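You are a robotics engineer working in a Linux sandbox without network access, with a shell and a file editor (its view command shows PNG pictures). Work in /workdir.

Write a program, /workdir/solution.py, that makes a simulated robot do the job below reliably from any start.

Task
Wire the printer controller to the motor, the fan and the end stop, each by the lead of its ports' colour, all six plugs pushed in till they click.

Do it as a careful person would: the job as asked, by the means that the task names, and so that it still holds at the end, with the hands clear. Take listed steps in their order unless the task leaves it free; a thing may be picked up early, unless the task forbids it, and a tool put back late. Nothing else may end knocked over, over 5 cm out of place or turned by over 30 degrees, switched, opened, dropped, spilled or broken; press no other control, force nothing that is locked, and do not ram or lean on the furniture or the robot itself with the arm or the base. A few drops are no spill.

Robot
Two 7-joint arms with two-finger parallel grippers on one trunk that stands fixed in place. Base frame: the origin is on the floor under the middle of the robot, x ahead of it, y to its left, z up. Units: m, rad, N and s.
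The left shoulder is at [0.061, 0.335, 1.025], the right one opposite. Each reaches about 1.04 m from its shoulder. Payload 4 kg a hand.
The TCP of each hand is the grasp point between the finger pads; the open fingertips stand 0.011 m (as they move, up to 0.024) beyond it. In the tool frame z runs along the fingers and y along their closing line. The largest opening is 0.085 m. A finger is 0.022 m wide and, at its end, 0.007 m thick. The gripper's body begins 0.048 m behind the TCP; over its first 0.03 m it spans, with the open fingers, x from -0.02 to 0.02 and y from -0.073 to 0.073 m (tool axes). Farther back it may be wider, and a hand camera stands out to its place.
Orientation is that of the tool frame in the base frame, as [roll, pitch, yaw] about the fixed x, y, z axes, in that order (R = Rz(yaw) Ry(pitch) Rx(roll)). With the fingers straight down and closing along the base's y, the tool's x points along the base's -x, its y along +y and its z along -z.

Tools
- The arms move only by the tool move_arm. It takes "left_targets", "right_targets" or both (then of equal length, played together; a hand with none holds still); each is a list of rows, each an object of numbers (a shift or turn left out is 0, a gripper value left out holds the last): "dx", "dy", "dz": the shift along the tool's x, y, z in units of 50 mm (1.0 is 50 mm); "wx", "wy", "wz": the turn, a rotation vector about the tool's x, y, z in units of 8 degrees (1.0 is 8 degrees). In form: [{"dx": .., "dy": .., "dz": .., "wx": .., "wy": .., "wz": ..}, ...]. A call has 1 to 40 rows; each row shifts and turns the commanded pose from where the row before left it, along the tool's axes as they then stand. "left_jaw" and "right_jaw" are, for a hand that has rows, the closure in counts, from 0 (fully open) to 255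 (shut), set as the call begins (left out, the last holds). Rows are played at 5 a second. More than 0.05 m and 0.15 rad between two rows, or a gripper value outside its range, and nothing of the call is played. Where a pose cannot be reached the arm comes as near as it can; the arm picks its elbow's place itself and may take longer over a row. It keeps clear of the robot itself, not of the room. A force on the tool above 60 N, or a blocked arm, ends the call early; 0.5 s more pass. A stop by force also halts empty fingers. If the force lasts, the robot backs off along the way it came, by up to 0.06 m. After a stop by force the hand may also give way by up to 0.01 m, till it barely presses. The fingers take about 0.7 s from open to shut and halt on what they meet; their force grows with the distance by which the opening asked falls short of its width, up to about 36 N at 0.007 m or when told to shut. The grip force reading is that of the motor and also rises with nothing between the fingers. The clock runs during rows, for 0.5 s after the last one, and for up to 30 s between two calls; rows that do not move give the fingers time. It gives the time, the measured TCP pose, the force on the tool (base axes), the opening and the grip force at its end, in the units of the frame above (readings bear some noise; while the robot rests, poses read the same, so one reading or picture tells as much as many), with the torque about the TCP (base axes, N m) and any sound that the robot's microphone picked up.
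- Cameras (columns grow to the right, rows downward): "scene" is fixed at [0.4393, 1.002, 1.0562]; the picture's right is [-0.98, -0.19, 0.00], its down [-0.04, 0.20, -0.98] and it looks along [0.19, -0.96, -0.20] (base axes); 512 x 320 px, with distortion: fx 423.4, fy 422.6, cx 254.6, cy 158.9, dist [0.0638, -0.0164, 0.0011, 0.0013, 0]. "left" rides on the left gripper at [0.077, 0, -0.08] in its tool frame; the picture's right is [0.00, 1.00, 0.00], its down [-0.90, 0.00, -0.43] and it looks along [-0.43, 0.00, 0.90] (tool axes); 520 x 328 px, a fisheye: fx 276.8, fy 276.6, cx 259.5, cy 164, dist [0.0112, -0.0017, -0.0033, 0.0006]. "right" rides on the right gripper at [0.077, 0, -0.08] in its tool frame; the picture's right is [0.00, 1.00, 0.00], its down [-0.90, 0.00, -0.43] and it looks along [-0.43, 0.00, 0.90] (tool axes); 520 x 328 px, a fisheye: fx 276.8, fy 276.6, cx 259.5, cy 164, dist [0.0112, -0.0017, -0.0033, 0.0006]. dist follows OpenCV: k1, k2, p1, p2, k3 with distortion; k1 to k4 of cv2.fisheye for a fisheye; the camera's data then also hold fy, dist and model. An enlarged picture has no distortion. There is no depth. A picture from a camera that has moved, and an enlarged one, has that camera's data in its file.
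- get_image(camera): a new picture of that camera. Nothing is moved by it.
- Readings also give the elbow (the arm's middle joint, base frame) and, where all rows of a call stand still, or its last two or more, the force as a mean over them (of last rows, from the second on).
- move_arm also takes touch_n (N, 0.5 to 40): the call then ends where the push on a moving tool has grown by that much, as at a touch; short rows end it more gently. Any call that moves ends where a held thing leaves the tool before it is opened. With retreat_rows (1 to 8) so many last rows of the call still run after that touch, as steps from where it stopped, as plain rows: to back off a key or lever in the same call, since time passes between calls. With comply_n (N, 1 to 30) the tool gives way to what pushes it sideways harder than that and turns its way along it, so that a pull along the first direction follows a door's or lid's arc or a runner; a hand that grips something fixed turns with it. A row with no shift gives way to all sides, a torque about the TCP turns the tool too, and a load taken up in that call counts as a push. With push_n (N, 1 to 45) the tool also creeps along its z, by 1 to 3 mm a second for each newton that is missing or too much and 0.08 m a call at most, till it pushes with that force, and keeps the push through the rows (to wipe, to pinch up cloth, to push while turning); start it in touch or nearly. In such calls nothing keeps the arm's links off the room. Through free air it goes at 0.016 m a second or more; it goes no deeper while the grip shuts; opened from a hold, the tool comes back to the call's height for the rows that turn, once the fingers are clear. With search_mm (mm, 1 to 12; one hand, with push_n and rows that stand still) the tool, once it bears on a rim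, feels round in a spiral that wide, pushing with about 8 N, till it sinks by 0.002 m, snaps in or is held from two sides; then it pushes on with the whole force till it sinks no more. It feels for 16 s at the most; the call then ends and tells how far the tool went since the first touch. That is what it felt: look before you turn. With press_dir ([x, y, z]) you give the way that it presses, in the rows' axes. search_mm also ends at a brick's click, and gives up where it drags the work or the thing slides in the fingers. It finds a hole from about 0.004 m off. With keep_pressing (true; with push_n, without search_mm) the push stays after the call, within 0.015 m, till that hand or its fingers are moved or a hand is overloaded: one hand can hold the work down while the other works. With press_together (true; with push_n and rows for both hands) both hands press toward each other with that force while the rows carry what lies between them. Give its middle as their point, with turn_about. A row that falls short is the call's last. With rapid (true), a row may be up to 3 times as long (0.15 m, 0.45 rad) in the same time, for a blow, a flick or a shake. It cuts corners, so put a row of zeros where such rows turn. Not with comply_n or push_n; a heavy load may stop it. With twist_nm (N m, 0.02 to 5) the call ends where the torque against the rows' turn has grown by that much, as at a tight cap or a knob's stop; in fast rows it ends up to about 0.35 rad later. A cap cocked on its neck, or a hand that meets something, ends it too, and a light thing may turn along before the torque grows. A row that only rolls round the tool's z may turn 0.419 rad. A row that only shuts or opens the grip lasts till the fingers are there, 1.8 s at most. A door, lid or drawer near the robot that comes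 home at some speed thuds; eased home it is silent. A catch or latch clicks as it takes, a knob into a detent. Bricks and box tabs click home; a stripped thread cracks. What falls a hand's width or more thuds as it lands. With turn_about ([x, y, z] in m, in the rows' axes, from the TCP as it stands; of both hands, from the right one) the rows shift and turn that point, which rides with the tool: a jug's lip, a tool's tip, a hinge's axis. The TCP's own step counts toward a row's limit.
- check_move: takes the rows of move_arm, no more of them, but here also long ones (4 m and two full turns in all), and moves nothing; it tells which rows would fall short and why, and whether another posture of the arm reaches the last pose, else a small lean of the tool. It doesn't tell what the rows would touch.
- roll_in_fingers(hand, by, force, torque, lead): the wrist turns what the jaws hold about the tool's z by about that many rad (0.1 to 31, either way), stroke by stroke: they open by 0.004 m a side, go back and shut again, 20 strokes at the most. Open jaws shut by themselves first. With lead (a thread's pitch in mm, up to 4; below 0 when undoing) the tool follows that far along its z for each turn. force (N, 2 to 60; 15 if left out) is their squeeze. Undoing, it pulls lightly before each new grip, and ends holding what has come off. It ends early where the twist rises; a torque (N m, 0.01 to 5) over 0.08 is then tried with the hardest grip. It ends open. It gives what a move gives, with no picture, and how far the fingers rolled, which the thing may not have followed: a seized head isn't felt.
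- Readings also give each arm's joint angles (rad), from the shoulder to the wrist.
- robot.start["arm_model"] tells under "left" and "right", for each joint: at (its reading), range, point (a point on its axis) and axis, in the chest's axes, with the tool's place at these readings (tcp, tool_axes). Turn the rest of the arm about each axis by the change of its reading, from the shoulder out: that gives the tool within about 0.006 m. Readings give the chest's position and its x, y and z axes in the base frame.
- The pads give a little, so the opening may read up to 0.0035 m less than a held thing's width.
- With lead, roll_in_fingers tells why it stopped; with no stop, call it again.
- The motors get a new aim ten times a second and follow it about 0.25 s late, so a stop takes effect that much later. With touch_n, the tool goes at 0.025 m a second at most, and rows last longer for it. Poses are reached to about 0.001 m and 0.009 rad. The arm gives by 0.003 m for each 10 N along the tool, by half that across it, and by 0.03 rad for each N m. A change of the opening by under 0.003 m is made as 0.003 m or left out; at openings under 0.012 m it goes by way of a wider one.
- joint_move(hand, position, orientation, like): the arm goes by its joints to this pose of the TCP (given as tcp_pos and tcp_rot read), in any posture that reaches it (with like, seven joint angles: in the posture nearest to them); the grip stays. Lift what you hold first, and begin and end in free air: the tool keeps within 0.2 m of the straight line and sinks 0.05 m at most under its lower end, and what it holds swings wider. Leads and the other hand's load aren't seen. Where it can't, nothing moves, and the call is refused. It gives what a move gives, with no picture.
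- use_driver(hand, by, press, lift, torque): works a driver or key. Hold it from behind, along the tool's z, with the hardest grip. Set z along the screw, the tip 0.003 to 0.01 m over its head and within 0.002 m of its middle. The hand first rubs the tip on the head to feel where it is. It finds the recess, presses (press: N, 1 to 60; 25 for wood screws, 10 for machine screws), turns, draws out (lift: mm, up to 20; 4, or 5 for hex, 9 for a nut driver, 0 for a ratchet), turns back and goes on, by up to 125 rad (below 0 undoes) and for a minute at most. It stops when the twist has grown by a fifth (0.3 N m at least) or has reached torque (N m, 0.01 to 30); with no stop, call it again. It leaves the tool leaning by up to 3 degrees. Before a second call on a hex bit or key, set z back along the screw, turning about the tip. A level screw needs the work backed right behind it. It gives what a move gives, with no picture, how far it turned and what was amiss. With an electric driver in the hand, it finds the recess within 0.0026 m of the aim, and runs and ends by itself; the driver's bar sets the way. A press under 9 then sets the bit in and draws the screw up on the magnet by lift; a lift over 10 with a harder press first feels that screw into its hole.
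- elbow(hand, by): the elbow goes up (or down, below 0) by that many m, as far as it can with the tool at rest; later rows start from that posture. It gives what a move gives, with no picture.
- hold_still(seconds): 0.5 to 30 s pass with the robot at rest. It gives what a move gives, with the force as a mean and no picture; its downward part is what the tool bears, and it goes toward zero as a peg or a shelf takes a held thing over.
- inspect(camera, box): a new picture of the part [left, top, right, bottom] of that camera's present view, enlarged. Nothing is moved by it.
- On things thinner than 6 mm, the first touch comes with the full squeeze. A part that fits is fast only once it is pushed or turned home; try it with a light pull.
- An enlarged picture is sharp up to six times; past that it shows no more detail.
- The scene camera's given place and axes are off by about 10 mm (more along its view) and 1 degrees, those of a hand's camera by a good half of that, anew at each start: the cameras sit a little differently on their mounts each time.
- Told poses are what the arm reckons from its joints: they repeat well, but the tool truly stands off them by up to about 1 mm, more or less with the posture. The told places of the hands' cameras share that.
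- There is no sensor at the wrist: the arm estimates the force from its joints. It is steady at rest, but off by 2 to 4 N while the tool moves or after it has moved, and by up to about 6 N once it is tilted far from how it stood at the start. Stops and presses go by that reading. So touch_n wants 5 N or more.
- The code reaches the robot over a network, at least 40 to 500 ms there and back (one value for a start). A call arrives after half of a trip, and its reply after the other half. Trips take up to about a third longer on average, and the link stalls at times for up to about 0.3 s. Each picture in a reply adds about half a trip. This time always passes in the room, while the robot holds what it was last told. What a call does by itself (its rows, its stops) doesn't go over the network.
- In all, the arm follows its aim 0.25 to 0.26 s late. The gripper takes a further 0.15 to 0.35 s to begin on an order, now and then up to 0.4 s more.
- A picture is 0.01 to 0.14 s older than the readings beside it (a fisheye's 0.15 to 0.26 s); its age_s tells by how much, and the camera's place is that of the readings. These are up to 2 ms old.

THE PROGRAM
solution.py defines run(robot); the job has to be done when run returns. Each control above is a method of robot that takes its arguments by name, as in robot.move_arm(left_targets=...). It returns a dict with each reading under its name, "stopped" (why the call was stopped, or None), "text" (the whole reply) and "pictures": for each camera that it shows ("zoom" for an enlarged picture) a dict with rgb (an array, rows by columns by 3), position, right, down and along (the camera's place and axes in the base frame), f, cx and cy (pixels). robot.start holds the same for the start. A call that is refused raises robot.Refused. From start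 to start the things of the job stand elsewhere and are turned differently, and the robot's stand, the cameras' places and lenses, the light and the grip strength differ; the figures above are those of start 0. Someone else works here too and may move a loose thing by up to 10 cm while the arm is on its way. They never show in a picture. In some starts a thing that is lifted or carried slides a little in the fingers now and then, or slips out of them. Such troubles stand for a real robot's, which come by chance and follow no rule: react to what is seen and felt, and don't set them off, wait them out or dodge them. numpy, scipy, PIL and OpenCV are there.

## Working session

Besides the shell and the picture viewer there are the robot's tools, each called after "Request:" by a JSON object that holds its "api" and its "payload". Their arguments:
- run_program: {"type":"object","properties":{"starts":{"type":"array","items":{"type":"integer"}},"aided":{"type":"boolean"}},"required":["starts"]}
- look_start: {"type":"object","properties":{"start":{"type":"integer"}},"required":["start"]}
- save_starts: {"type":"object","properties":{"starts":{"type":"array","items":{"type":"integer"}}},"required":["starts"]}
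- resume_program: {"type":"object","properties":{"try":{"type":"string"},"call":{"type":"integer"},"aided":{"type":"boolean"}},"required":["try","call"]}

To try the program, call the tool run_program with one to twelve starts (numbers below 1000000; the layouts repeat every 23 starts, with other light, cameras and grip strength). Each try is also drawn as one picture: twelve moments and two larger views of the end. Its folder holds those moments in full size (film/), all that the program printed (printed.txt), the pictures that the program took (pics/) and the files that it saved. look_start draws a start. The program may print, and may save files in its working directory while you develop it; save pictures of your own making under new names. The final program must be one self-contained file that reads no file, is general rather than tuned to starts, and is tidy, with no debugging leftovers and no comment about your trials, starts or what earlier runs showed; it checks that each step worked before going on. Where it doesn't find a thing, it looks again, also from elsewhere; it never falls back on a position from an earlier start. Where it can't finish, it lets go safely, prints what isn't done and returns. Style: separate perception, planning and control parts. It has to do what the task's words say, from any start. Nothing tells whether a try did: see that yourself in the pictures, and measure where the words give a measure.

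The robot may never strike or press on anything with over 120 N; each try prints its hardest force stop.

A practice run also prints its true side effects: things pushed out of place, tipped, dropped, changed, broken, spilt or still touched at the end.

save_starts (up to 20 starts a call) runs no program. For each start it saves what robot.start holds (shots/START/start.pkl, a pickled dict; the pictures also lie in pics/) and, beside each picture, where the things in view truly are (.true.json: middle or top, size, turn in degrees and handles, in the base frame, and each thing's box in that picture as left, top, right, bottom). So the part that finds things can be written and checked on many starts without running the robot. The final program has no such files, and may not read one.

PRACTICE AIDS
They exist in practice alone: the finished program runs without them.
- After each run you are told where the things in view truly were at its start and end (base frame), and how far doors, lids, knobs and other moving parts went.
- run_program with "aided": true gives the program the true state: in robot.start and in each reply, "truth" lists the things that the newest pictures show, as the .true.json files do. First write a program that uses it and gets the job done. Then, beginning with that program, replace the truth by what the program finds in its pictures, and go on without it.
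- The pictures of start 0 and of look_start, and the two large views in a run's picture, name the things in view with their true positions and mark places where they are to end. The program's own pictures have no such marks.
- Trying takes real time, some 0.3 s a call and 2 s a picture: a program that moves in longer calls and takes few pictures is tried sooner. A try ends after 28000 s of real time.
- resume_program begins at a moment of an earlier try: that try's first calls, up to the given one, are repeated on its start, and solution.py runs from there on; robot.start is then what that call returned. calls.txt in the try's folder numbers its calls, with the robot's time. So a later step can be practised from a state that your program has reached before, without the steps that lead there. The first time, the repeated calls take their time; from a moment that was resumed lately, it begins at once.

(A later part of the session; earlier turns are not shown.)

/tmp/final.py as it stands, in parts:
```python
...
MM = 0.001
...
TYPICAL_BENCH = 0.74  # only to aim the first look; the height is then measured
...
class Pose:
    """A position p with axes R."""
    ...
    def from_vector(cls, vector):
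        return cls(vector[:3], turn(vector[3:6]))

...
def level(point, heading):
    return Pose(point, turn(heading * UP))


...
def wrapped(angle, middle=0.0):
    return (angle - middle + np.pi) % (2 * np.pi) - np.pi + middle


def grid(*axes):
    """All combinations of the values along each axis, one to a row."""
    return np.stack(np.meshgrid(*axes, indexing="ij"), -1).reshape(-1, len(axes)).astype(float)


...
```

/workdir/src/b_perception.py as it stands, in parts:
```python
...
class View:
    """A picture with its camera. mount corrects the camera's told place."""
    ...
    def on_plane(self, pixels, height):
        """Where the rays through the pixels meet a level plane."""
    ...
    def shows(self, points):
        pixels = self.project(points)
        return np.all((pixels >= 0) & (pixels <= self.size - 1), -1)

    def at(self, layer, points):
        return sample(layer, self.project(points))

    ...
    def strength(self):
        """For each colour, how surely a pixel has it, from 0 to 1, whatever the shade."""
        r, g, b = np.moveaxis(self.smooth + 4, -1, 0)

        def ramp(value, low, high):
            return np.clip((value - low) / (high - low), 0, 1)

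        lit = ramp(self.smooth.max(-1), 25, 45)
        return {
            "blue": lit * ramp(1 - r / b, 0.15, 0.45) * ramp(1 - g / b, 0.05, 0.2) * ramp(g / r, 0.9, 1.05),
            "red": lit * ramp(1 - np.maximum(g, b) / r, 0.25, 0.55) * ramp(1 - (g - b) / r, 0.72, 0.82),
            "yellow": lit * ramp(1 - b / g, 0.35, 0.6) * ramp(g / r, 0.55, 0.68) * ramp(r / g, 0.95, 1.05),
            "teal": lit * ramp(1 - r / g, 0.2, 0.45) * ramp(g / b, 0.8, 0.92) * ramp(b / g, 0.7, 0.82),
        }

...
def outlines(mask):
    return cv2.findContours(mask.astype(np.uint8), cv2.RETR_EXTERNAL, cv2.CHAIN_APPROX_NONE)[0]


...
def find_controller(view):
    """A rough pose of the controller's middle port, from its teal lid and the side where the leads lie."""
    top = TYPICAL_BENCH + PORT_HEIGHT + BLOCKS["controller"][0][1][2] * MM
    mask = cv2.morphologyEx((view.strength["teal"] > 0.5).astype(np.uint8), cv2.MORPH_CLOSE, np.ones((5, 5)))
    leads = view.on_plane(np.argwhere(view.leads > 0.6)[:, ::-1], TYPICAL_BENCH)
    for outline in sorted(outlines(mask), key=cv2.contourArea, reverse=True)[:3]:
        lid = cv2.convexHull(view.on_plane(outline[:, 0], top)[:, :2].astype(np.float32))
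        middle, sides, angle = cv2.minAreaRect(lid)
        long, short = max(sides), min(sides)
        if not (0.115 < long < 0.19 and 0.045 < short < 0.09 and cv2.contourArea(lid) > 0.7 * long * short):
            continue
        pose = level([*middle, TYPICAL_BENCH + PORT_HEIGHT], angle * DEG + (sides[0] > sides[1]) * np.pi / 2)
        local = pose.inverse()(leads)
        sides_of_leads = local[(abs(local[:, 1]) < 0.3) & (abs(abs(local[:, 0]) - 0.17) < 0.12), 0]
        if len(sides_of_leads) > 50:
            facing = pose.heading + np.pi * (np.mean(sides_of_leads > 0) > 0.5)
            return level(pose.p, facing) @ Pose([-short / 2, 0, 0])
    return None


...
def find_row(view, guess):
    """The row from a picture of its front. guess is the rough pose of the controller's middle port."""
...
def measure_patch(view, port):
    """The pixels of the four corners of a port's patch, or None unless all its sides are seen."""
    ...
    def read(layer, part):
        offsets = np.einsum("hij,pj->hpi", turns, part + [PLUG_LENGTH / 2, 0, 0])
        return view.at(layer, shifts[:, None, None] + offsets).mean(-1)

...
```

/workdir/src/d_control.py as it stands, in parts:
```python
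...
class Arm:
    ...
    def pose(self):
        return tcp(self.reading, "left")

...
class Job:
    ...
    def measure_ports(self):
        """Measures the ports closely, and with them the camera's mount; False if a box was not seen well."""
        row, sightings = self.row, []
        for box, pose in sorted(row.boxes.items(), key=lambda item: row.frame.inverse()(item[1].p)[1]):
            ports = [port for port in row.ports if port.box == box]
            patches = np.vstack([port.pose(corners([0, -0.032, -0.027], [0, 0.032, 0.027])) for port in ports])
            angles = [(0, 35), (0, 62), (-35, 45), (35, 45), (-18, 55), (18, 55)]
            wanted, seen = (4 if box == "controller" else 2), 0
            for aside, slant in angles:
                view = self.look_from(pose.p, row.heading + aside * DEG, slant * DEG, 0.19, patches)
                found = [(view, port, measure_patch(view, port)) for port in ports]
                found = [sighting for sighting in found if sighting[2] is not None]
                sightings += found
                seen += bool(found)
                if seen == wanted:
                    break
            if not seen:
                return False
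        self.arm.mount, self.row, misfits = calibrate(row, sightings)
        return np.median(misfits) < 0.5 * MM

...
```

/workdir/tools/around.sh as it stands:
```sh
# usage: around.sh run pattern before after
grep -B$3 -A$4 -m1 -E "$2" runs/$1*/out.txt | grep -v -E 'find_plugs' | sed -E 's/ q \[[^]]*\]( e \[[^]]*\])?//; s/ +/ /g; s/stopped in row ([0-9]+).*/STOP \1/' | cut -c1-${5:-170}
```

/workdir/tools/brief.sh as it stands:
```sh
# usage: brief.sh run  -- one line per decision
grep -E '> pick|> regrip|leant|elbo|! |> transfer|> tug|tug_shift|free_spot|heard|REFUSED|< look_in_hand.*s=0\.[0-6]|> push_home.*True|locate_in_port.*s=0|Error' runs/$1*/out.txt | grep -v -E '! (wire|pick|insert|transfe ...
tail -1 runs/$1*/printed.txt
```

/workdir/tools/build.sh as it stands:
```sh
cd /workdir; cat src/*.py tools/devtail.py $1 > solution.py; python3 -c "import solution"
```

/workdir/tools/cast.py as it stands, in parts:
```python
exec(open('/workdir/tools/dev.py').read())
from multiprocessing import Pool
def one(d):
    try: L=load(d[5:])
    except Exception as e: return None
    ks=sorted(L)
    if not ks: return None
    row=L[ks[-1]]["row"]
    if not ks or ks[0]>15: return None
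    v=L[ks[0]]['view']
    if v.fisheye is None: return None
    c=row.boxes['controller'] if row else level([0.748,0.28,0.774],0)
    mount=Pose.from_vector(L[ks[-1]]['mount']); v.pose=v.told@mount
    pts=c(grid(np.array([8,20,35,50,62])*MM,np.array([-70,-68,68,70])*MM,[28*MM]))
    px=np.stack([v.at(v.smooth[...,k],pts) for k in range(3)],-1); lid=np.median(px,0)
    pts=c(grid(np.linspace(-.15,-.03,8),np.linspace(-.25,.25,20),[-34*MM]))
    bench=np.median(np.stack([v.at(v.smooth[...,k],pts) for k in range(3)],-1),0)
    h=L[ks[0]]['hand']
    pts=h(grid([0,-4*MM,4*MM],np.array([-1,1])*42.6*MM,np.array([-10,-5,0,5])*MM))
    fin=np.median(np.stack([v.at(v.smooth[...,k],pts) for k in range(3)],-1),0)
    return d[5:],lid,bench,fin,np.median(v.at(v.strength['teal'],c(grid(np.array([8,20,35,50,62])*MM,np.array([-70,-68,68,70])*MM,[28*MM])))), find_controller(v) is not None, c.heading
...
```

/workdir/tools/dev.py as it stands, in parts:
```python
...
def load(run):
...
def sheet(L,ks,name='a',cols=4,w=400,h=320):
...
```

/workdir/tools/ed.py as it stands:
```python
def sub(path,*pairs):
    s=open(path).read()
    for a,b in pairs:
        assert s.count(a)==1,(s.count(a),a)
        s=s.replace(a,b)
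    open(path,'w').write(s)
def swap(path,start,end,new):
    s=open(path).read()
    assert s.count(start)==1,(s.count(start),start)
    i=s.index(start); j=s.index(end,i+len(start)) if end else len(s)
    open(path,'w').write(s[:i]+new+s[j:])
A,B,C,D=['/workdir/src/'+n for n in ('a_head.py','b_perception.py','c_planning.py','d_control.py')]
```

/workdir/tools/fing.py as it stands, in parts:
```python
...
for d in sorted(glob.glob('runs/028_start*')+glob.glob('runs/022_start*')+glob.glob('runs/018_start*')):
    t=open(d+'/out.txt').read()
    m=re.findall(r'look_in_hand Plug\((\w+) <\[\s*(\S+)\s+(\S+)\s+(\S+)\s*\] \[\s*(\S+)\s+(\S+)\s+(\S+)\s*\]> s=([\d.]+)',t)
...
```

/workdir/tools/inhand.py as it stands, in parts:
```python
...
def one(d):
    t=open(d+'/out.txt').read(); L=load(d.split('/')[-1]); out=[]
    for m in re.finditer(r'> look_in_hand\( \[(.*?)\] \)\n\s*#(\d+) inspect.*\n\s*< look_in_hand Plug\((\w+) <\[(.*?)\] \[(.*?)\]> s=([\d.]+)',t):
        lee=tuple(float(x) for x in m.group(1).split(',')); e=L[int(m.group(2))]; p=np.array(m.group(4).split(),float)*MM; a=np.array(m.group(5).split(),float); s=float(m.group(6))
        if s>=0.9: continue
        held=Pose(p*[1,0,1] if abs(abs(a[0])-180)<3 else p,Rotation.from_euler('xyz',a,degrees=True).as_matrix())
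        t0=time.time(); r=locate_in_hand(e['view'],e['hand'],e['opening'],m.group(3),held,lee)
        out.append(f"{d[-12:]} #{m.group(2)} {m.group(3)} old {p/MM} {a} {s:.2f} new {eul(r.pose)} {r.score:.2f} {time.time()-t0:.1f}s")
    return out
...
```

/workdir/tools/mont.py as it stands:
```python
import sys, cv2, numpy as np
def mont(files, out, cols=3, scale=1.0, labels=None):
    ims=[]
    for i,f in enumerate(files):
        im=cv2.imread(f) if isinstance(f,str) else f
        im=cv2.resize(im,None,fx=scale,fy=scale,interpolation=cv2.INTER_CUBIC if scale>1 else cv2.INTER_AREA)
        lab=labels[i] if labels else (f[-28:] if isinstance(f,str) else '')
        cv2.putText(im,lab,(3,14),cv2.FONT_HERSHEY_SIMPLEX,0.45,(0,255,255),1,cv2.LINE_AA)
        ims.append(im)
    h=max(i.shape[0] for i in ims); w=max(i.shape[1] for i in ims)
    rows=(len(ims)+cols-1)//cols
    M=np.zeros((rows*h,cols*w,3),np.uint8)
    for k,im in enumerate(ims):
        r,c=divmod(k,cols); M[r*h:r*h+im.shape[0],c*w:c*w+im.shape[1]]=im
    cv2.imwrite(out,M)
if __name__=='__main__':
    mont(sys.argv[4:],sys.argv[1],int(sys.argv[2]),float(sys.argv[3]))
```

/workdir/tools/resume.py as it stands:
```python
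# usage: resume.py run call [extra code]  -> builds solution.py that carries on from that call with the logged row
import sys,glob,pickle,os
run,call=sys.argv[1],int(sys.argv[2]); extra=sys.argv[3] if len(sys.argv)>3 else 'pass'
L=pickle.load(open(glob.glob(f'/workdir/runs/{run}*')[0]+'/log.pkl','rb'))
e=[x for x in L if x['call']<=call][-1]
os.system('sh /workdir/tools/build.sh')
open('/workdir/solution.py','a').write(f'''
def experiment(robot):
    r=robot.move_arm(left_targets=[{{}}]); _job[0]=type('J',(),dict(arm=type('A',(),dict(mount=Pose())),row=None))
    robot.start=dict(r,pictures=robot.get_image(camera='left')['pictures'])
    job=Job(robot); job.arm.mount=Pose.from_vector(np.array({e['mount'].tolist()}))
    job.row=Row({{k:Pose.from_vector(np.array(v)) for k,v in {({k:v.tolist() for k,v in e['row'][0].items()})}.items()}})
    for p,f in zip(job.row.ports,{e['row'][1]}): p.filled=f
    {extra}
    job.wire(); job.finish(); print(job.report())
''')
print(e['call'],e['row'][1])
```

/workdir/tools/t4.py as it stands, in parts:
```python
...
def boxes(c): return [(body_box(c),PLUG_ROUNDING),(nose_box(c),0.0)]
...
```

```bash
cd /workdir && python3 - <<'E'
exec(open('/workdir/tools/ed.py').read())
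sub(B,('''"teal": lit * ramp(1 - r / g, 0.2, 0.45) * ramp(g / b, 0.8, 0.92) * ramp(b / g, 0.7, 0.82),''',
'''"teal": lit * ramp(1 - r / g, 0.06, 0.4) * ramp(g / b, 0.75, 0.87) * ramp(b / g, 0.64, 0.76),'''))
swap(B,'    mask = cv2.morphologyEx((view.strength["teal"]','        lid = cv2.convexHull','''    masks = [cv2.morphologyEx((view.strength["teal"] > least).astype(np.uint8), cv2.MORPH_CLOSE, np.ones((5, 5)))
             for least in (0.5, 0.25, 0.75)]
    leads = view.on_plane(np.argwhere(view.leads > 0.6)[:, ::-1], TYPICAL_BENCH)
    for outline in (shape for mask in masks for shape in sorted(outlines(mask), key=cv2.contourArea)[:-4:-1]):
''')
E
cat > tools/margin.py <<'E'
exec(open('/workdir/tools/dev.py').read())
import re
from multiprocessing import Pool
CASTS={'none':([1,1,1],0),'warm':([1.08,1,.92],0),'cool':([.92,1,1.08],0),'green':([.95,1.03,.95],0),'pink':([1.04,.96,1.04],0),'dark':([.7,.7,.7],0),'light':([1.3,1.3,1.3],0),'sheen':([.9,.9,.9],[16,14,11])}
def cast(e,c,mount=None):
    p=dict(e['picture']); g,o=CASTS[c]; p['rgb']=np.clip(p['rgb']*np.array(g)+o,0,255)
    return View(p,Pose.from_vector(e['mount']) if mount is None else mount)
def one(d):
    L=load(d[5:]); ks=sorted(L); t=open(d+'/out.txt').read(); row=L[ks[-1]]['row']; out={}
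    true=row.boxes['controller'] if row else level([0.748,0.28,0.774],0)
    for c in CASTS:
        g=find_controller(cast(L[ks[0]],c)); ok=g is not None and np.linalg.norm((g.p-true.p)[:2])<0.035 and abs(wrapped(g.heading-true.heading))<0.15
        r=[ok,None,None]
        if row and ok:
            k=int(re.search(r'#(\d+) inspect',t).group(1)); R=find_row(cast(L[k],c),g)
            r[1]=R is not None and max(np.linalg.norm(R.boxes[b].p-row.boxes[b].p) for b in R.boxes)<0.035
            if r[1]:
                part=t[t.index('> measure_ports'):t.index('= calibrate')]
                n=0
                for k in map(int,re.findall(r'#(\d+) inspect',part)):
                    v=cast(L[k],c); 
                    n+=sum(measure_patch(v,p) is not None for p in R.ports if v.shows(p.pose.p[None])[0])
                r[2]=n
        out[c]=r
    return d[5:],out
ds={}
for d in sorted(glob.glob('runs/02[28]_start*')+glob.glob('runs/03*_start*')): ds[d.split('start')[1]]=d
with Pool(4) as P:
    for n,o in P.map(one,list(ds.values())):
        print(f'{n:14}',' '.join(f"{c}:{'X' if not r[0] else 'R' if r[1] is False else r[2]}" for c,r in o.items()))
E
time python3 tools/margin.py
```

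```text
022_start289   none:18 warm:18 cool:18 green:18 pink:18 dark:18 light:18 sheen:18
028_start316   none:18 warm:18 cool:17 green:16 pink:18 dark:18 light:18 sheen:18
022_start323   none:18 warm:18 cool:18 green:17 pink:18 dark:18 light:18 sheen:18
022_start35    none:18 warm:18 cool:18 green:18 pink:18 dark:18 light:18 sheen:18
022_start353   none:18 warm:18 cool:18 green:18 pink:18 dark:18 light:18 sheen:18
022_start377   none:18 warm:18 cool:18 green:18 pink:18 dark:18 light:18 sheen:18
022_start38    none:18 warm:18 cool:18 green:18 pink:18 dark:18 light:18 sheen:18
028_start401   none:18 warm:18 cool:18 green:18 pink:18 dark:18 light:18 sheen:18
022_start42    none:18 warm:18 cool:18 green:18 pink:18 dark:18 light:18 sheen:18
022_start430   none:18 warm:18 cool:18 green:18 pink:18 dark:18 light:18 sheen:18
022_start45    none:18 warm:18 cool:18 green:18 pink:18 dark:18 light:18 sheen:18
022_start458   none:18 warm:18 cool:18 green:18 pink:18 dark:18 light:18 sheen:18
028_start503   none:18 warm:18 cool:18 green:18 pink:18 dark:18 light:18 sheen:18
028_start506   none:18 warm:18 cool:18 green:18 pink:18 dark:18 light:18 sheen:18
028_start508   none:18 warm:18 cool:18 green:18 pink:18 dark:18 light:18 sheen:18
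028_start510   none:18 warm:18 cool:18 green:17 pink:18 dark:18 light:18 sheen:18
028_start512   none:18 warm:18 cool:18 green:16 pink:18 dark:18 light:18 sheen:18
028_start517   none:18 warm:18 cool:18 green:18 pink:18 dark:18 light:18 sheen:18
028_start518   none:18 warm:18 cool:18 green:17 pink:18 dark:18 light:18 sheen:18
028_start520   none:18 warm:20 cool:18 green:18 pink:20 dark:20 light:18 sheen:20
028_start522   none:18 warm:18 cool:18 green:18 pink:18 dark:18 light:18 sheen:18
028_start536   none:18 warm:18 cool:18 green:18 pink:18 dark:18 light:18 sheen:18
030_start1012  none:18 warm:18 cool:18 green:18 pink:18 dark:18 light:18 sheen:18
030_start1013  none:18 warm:18 cool:18 green:18 pink:18 dark:18 light:18 sheen:18
030_start1014  none:18 warm:18 cool:18 green:18 pink:18 dark:18 light:18 sheen:18
030_start1015  none:18 warm:18 cool:18 green:18 pink:18 dark:18 light:18 sheen:18
030_start1016  none:18 warm:18 cool:18 green:17 pink:18 dark:18 light:18 sheen:18
030_start1017  none:18 warm:18 cool:18 green:18 pink:18 dark:18 light:18 sheen:18
030_start1018  none:None warm:None cool:None green:None pink:None dark:None light:None sheen:None
030_start1019  none:18 warm:18 cool:18 green:18 pink:18 dark:18 light:18 sheen:18
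030_start1020  none:18 warm:18 cool:18 green:18 pink:18 dark:18 light:18 sheen:18
030_start1021  none:18 warm:18 cool:18 green:18 pink:18 dark:18 light:18 sheen:18
030_start1022  none:18 warm:18 cool:18 green:18 pink:18 dark:18 light:18 sheen:18
030_start1023  none:18 warm:18 cool:18 green:18 pink:18 dark:18 light:18 sheen:18
real	1m6.861s
user	2m0.722s
sys	0m9.130s
```

```bash
cd /workdir && sh tools/around.sh 030_start1019 'not found on a close' 14 22 200 | grep -v -E '#[0-9]+ t' | head -50
```

```text
 #172 inspect [111, 14, 407, 207]
 < survey [Plug(yellow <[607.41 220.46 747.21] [ 0. 0. 60.]> s=0.76)]
 = next_plug() -> Plug(yellow <[607.41 220.46 747.21] [ 0. 0. 60.]> s=0.76) 0.1s
 > look_closely( Plug(yellow <[607.41 220.46 747.21] [ 0. 0. 60.]> s=0.76) )
 #174 inspect [185, 55, 327, 175]
 #176 inspect [190, 44, 326, 176]
 #178 inspect [178, 45, 326, 183]
 = locate_loose() -> None 0.1s
 ! look_closely Setback('the yellow plug was not found on a close look')
 > recover( )
 > let_go( )
 > release( 0.0951 )
 > check_ports( [controller/yellow, end stop/yellow] )
 #181 inspect [214, 69, 302, 157]
 = locate_in_port(V181 controller/yellow ) -> Plug(yellow <[748.61 230.19 775.88] [-0. 0.4 0.1]> s=0.97) 0.2s
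 #183 inspect [214, 69, 302, 157]
 = locate_in_port(V183 end stop/yellow ) -> None 0.0s
 > undone( )
 < undone [end stop/yellow]
 > survey( )
 #185 inspect [109, 14, 406, 205]
 < survey [Plug(yellow <[689.18 22.39 747.21] [ 0. 0. -45.]> s=1.00)]
 = next_plug() -> Plug(yellow <[689.18 22.39 747.21] [ 0. 0. -45.]> s=1.00) 0.2s
 > look_closely( Plug(yellow <[689.18 22.39 747.21] [ 0. 0. -45.]> s=1.00) )
 #187 inspect [191, 38, 327, 181]
```

```bash
cd /workdir && sh tools/brief.sh 030_start1012 170 | grep -v -E 'elbo|locate_in' | head -90
```

```text
! look_closely Setback('the blue plug was not found on a close look')
! look_closely Setback('the blue plug was not found on a close look')
> tug( (blue <[781.86 386.03 744.44] [ 0. 0. 25.]> s=1.00) )
= free_spot() -> <[706.9 383.75 744.44] [ 0. 0. -0.3]> 0.5s
= tug_shift() -> [-70. 0. 0.] 0.0s
> pick( (blue <[721.25 380.81 744.44] [-0. -0. 19.7]> s=0.88) (back 16.5 lean 12 roll 0 gap 5.0 h 1) cost 0.00 stretch 0.583
#95 t215 T21 <[725. 329.6 794.8] [-179.9 11.8 -180. ]> F [-0.6, -1.6, -1.0] o 18.0 heard: snap STOP
> pick( (blue <[737.64 472.67 744.44] [-0. -0. 11.5]> s=0.92) (back 16.5 lean 12 roll 0 gap 5.0 h 1) cost 0.00 stretch 0.609
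#121 t273 T21 <[724.3 439.8 794.9] [179.8 11.9 180. ]> F [2.8, 0.1, -2.2] o 18.0 heard: snap STOP
> pick( (red <[717.63 282.07 744.44] [-0. -0. 1.1]> s=0.99) (back 16.5 lean 12 roll 0 gap 5.0 h 1) cost 0.00 stretch 0.576
#149 t337 T21 <[725.8 279.7 794.4] [ 179.8 12. -179.9]> F [-3.5, -0.5, -0.4] o 12.8 heard: snap STOP
> pick( (red <[719.78 181.85 744.44] [-0. -0. 0.7]> s=0.97) (back 16.5 lean 12 roll 0 gap 5.0 h 1) cost 0.00 stretch 0.595
#178 t403 move 8 {'push_n': 29, 'press_dir': [-0.98, -0.0, 0.2]} <[725.9 139.8 794.2] [ 179.8 10.2 -180. ]> F [-30.5, 2.7, 6.1] o 12.8 heard: snap
> pick( (yellow <[567.31 128.51 744.44] [-0. -0. -9.5]> s=0.93) (back 16.5 lean 12 roll 0 gap 5.0 h 1) cost 0.00 stretch 0.465
#207 t473 move 8 {'push_n': 44, 'press_dir': [-0.99, 0.0, 0.15]} <[732.3 64.6 794.6] [-180. 6.1 179.7]> F [-2.5, 0.6, 1.2] o 15.6 heard: snap stops so far: 1 STOP
> pick( (yellow <[624.11 238.38 744.44] [-0. -0. 47.6]> s=0.90) (back 14.0 lean 12 roll 0 gap 2.5 h 1) cost 0.92 stretch 0.532
! lower_onto Setback('the fingers came down on something')
> pick( (yellow <[623. 239.38 744.44] [-0. -0. 50.1]> s=0.90) (back 16.5 lean 18 roll 0 gap 2.5 h 1) cost 2.20 stretch 0.521
! lower_onto Setback('the fingers came down on something')
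> pick( (yellow <[623.12 240.95 744.44] [-0. -0. 51.1]> s=0.90) (back 10.0 lean -20 roll 0 gap 2.5 h 1) cost 2.54 stretch 0.629
> regrip( )
= free_spot() -> <[646. 224.09 744.44] [ 0. 0. -0.3]> 0.4s
= free_spot() -> <[656. 224.03 744.44] [ 0. 0. -0.3]> 0.6s
#278 t638 T21 <[721.9 229.7 793.9] [-179.7 13.6 -179.9]> F [-1.4, -2.5, 1.4] o 15.6 heard: snap stops so far: 1 STOP
Done: all six plugs clicked and are seen to be home.
```

```bash
cd /workdir && grep -n -E 'inspect|find_plugs|locate_loose|survey' runs/030_start1012/out.txt | sed -n 12,36p | cut -c1-200; python3 - <<'E'
exec(open('/workdir/tools/dev.py').read())
L=load('030_start1019'); L2=load('030_start1012'); ks=[k for k in sorted(L2) if 36<k<56]; print(ks)
M={1000+k:L[k] for k in (172,174,178,185)}; M.update(L2)
sheet(M,[1172,1174,1178,1185]+ks[:8])
E
```

```text
44:   > survey( )
46:     #35 inspect [109, 12, 407, 204]
47:     = find_plugs() -> [Plug(blue <[782.86 386.02 744.44] [ 0.  0. 25.]> s=1.00), Plug(blue <[737.37 475.28 744.44] [ 0.  0. 25.]> s=1.00), Plug(blue <[751.4  377.48 744.44] [   0.    0. -175.]> s=
48:     = find_plugs() -> [Plug(red <[718.74 179.74 744.44] [0. 0. 0.]> s=1.00), Plug(red <[716.31 279.75 744.44] [0. 0. 0.]> s=1.00)] 0.1s
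49:     = find_plugs() -> [Plug(yellow <[584.4  235.58 744.44] [  0.   0. -10.]> s=1.00), Plug(yellow <[552.67 251.66 744.44] [  0.   0. 140.]> s=0.75)] 0.1s
50:   < survey [Plug(blue <[782.86 386.02 744.44] [ 0.  0. 25.]> s=1.00), Plug(blue <[737.37 475.28 744.44] [ 0.  0. 25.]> s=1.00), Plug(red <[716.31 279.75 744.44] [0. 0. 0.]> s=1.00), Plug(red <[718
54:     #37 inspect [193, 53, 307, 166]
56:     #39 inspect [208, 48, 313, 178]
58:     #41 inspect [192, 46, 316, 175]
59:       = find_plugs() -> [Plug(blue <[782.73 384.63 744.44] [ 0.  0. 20.]> s=1.00)] 0.1s
60:     = locate_loose() -> None 2.1s
68:     #44 inspect [215, 66, 303, 154]
71:     #46 inspect [215, 67, 303, 155]
75:   > survey( )
77:     #48 inspect [110, 13, 407, 205]
78:     = find_plugs() -> [Plug(blue <[782.86 386.02 744.44] [ 0.  0. 25.]> s=1.00), Plug(blue <[738.37 473.78 744.44] [ 0.  0. 25.]> s=1.00), Plug(blue <[749.9  377.48 744.44] [   0.    0. -175.]> s=
79:     = find_plugs() -> [Plug(red <[717.74 179.75 744.44] [0. 0. 0.]> s=1.00), Plug(red <[716.31 279.75 744.44] [0. 0. 0.]> s=1.00)] 0.1s
80:     = find_plugs() -> [Plug(yellow <[585.9  235.58 744.44] [  0.   0. -10.]> s=1.00), Plug(yellow <[549.14 237.64 744.44] [   0.    0. -175.]> s=0.69)] 0.1s
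82:     #50 inspect [111, 13, 409, 204]
83:     = find_plugs() -> [] 0.1s
84:     = find_plugs() -> [Plug(red <[716.28 281.71 744.44] [0. 0. 5.]> s=1.00), Plug(red <[719.25 180.75 744.44] [0. 0. 0.]> s=1.00)] 0.1s
85:     = find_plugs() -> [Plug(yellow <[585.91 236.58 744.44] [  0.   0. -10.]> s=1.00), Plug(yellow <[566.29 127.69 744.44] [  0.   0. -10.]> s=1.00), Plug(yellow <[552.76 233.32 744.44] [   0.    0
86:   < survey [Plug(blue <[782.86 386.02 744.44] [ 0.  0. 25.]> s=1.00), Plug(blue <[738.37 473.78 744.44] [ 0.  0. 25.]> s=1.00), Plug(red <[717.74 179.75 744.44] [0. 0. 0.]> s=1.00), Plug(red <[716
90:     #52 inspect [191, 52, 305, 165]
92:     #54 inspect [209, 47, 313, 177]
[37, 39, 41, 44, 46, 48, 50, 52, 54]
```

View /workdir/view/a.png

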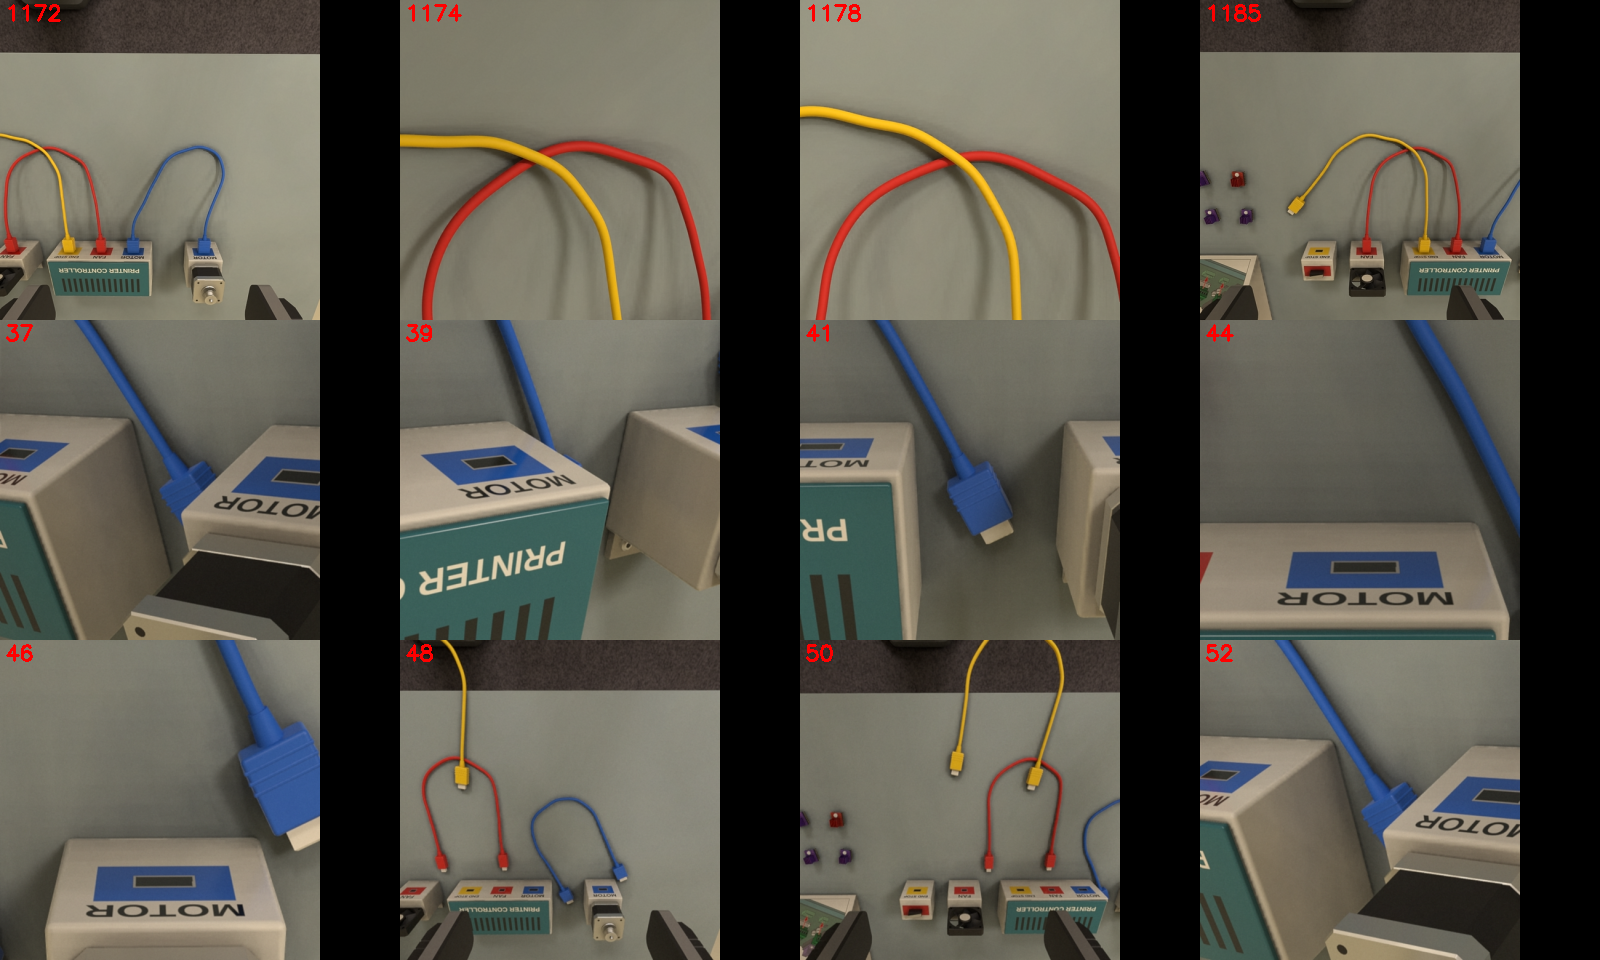

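```bash
cd /workdir && grep -E 'look_in_hand Plug' runs/030_start1012/out.txt | cut -c1-110 | head -5; sh tools/around.sh 030_start1012 'came down on' 14 1 200 | sed -E 's/ q \[.*\] e \[[^]]*\]//' | grep -v -E 'elbo' | head -44; python3 - <<'E'
exec(open('/workdir/tools/dev.py').read())
L=load('030_start1012'); ks=[k for k in sorted(L) if 210<k<262]; print(ks)
sheet(L,ks[:16],w=330,h=270)
E
```

```text
     < look_in_hand Plug(blue <[-16.39   1.74  25.87] [180.  -12.1 180. ]> s=0.96)
       < look_in_hand Plug(blue <[-17.3    1.72  27.19] [179.9 -12.4 179.9]> s=1.00)
     < look_in_hand Plug(blue <[-16.25   2.09  25.9 ] [180. -12. 180.]> s=0.95)
       < look_in_hand Plug(blue <[-17.04   1.63  26.35] [179.9 -12.4 179.9]> s=1.00)
     < look_in_hand Plug(red <[-15.68   1.85  25.45] [-180.   -12.2 -180. ]> s=1.00)
 #215 t493 move 17 {'left_jaw': 0} <[643.7 144.4 859.4] [ 145.2 -2.9 -177.7]> F [0.1, -2.1, 1.7] o 85.2 stops so far: 1
 #216 inspect [192, 38, 328, 177]
 #217 t496 move 11 {'left_jaw': 0} <[646.4 225.6 885.6] [-179.9 -4.9 179.6]> F [-0.4, -0.8, 0.9] o 85.2 stops so far: 1
 #218 inspect [178, 38, 328, 182]
 = locate_loose() -> Plug(yellow <[624.11 238.38 744.44] [-0. -0. 47.6]> s=0.90) 1.5s
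 < look_closely Plug(yellow <[624.11 238.38 744.44] [-0. -0. 47.6]> s=0.90)
 = plug_grip() -> Grip(Style(back 14.0 lean 12 roll 0 gap 2.5 h 1) cost 0.92 stretch 0.532 <[611.62 224.7 765.7 ] [-180. 12. -132.4]>) 0.4s
 > pick( Plug(yellow <[624.11 238.38 744.44] [-0. -0. 47.6]> s=0.90) Grip(Style(back 14.0 lean 12 roll 0 gap 2.5 h 1) cost 0.92 stretch 0.532 <[611.62 224.7 765.7 ] [-180. 12. -132.4]>) )
 > lower_onto( Grip(Style(back 14.0 lean 12 roll 0 gap 2.5 h 1) cost 0.92 stretch 0.532 <[611.62 224.7 765.7 ] [-180. 12. -132.4]>) )
 #219 t503 move 13 {'left_jaw': 193} <[605.2 219.3 804.6] [ 179.9 12.2 -132.2]> F [-0.7, -0.7, -0.3] o 20.8 stops so far: 1
 #220 t505 move 10 {'touch_n': 8} <[609. 221.4 783.5] [ 179.8 11.8 -132.6]> F [-0.4, -0.3, 0.0] o 20.8 stops so far: 1
 #221 t507 move 5 {'touch_n': 8} <[609.8 222.7 777. ] [ 179.8 11.8 -132.6]> F [0.0, -2.2, 0.5] o 20.8 stops so far: 1
 #222 t509 move 6 {'touch_n': 6} <[611.5 224.2 769.2] [-179.8 12. -132.1]> F [-1.6, -1.1, 2.0] o 20.8 stops so far: 1 STOP 5
 ! lower_onto Setback('the fingers came down on something')
 ! pick Setback('the fingers came down on something')
[212, 214, 216, 218, 226, 228, 230, 232, 234, 236, 244, 246, 248, 250, 252, 254, 260]
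```

View /workdir/view/a.png

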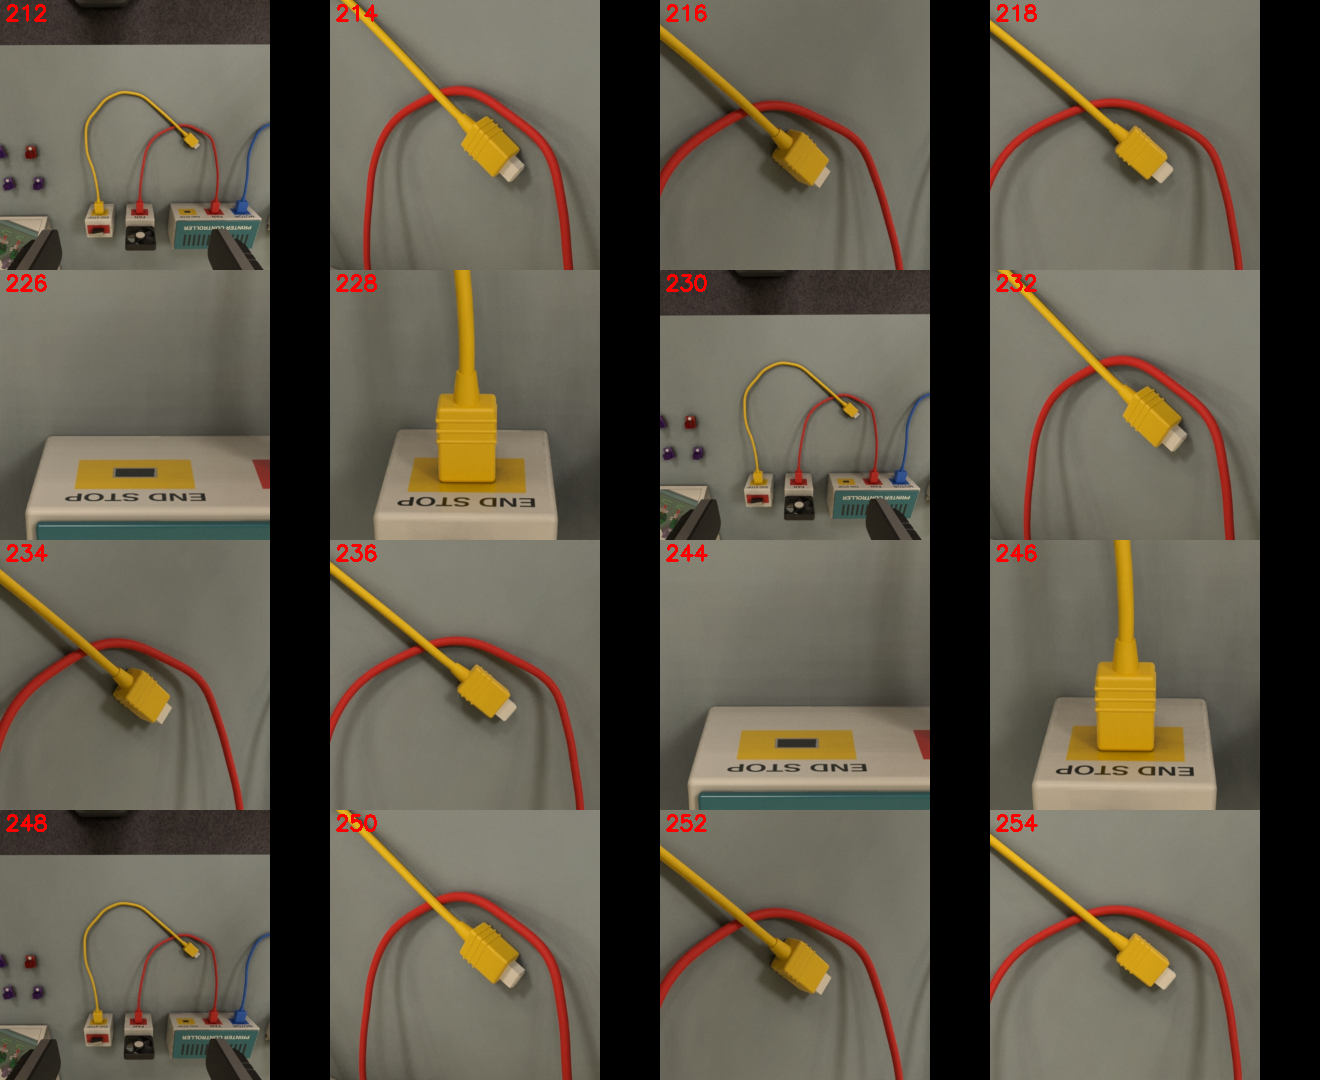

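```bash
cd /workdir && grep -n -B3 -A3 'calibrate' runs/030_start1012/out.txt | cut -c1-150; python3 tools/resume.py 030_start1012 35 "job.arm.grip(0); pts=corners([0.011,-0.015,-0.02],[0.011,0.015,0.026]); job.arm.look(job.arm.pose(pts)); job.arm.move(job.arm.pose.moved([-.1,0,0])); job.arm.look(job.arm.pose(pts)); job.arm.grip(0.015); job.arm.look(job.arm.pose(pts)); return"
```

```text
35-     #31 inspect [213, 72, 306, 160]
36-     #32 t72 move 9 {'left_jaw': 0} <[691.6 438.1 863.6] [-179.6   46.8 -179.7]> F [1.5, -2.8, -2.6] o 85.2 q [0.5, 1.1, 1.3, 2.0, 1.0, -1.2, 1.7] 
37-     #33 inspect [209, 73, 307, 161]
38:     = calibrate() -> [<[ 2.35 -2.01  0.89] [-0.2 -0.1  0.1]>, Row controller<[747.12 281.08 772.26] [ 0.   0.  -0.3]> motor<[746.31 440.98 772.85]
39-   < measure_ports True
40- > wire( )
41-   > check_ports( [] )
35 [False, False, False, False, False, False]
```

Request:
{"api": "resume_program", "payload": {"try": "030_start1012", "call": 35}}

```text
start 1012: the program ran to its end; ended at 87 s after 8 calls; force stops 0; side effects: none; picture: runs/031_start1012/film.png
truly, at the start (base frame, m): blue lead middle [0.669, 0.384, 0.743]; blue plug middle [0.731, 0.472, 0.745], turned -63.0 degrees; blue plug middle [0.776, 0.382, 0.745], turned -63.0 degrees; red lead middle [0.615, 0.229, 0.743]; red plug middle [0.708, 0.281, 0.745], turned -89.0 degrees; red plug middle [0.71, 0.181, 0.745], turned -89.0 degrees; yellow lead middle [0.475, 0.201, 0.74]; yellow plug middle [0.578, 0.238, 0.746], turned -101.0 degrees; yellow plug middle [0.558, 0.129, 0.745], turned -101.0 degrees; two way terminal block middle [0.558, -0.2, 0.75], turned -82.0 degrees; red stepper driver middle [0.638, -0.05, 0.751], turned -94.0 degrees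; purple stepper driver middle [0.638, -0.105, 0.751], turned -78.0 degrees; four way terminal block middle [0.558, -0.26, 0.75], turned -96.0 degrees
truly, at the end (base frame, m): blue lead middle [0.669, 0.384, 0.743]; blue plug middle [0.731, 0.472, 0.745], turned -63.0 degrees; blue plug middle [0.776, 0.382, 0.745], turned -63.0 degrees; red lead middle [0.615, 0.229, 0.743]; red plug middle [0.708, 0.281, 0.745], turned -89.0 degrees; red plug middle [0.71, 0.181, 0.745], turned -89.0 degrees; yellow lead middle [0.475, 0.201, 0.74]; yellow plug middle [0.578, 0.238, 0.746], turned -101.0 degrees; yellow plug middle [0.558, 0.129, 0.745], turned -101.0 degrees; finned heat sink middle [0.558, -0.335, 0.748], turned -85.0 degrees; four way terminal block middle [0.558, -0.26, 0.75], turned -96.0 degrees
```

```bash
cd /workdir && python3 - <<'E'
exec(open('/workdir/tools/dev.py').read())
L=load('031_start1012'); ks=sorted(L)[1:]; print(ks,[L[k]['opening'] for k in ks])
for k in ks[:2]:
    v,hand=L[k]['view'],L[k]['hand']
    across=np.arange(-12,12.1,0.5)*MM
    pts=hand(grid([11*MM],across,np.arange(-5,15)*MM))
    print(v.at(v.brightness,pts).reshape(len(across),-1).mean(1).round().astype(int))
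sheet(L,ks,cols=3,w=450,h=450)
E
```

```text
[4, 6, 8] [0.0, 0.0, 0.0148]
[ 78  90  88  88  50  43  40  38  37  35  34  32  32  32  31  31  69 108 108 107 108 108 108 108 108 108 104  39  39  39 109 108 108 108 108 109 109 109 108
  85  35  38  39  39  39  40  40  40  40]
[114 114 114 114  70  52  46  39  38  36  35  35  34  34  34  34  33 112 112 112 112 112 112 112 112 112 112  57  40  40  61 113 112 113 112 113 113 112 113
 113  32  37  39  39  39  40  40  40  40]
```

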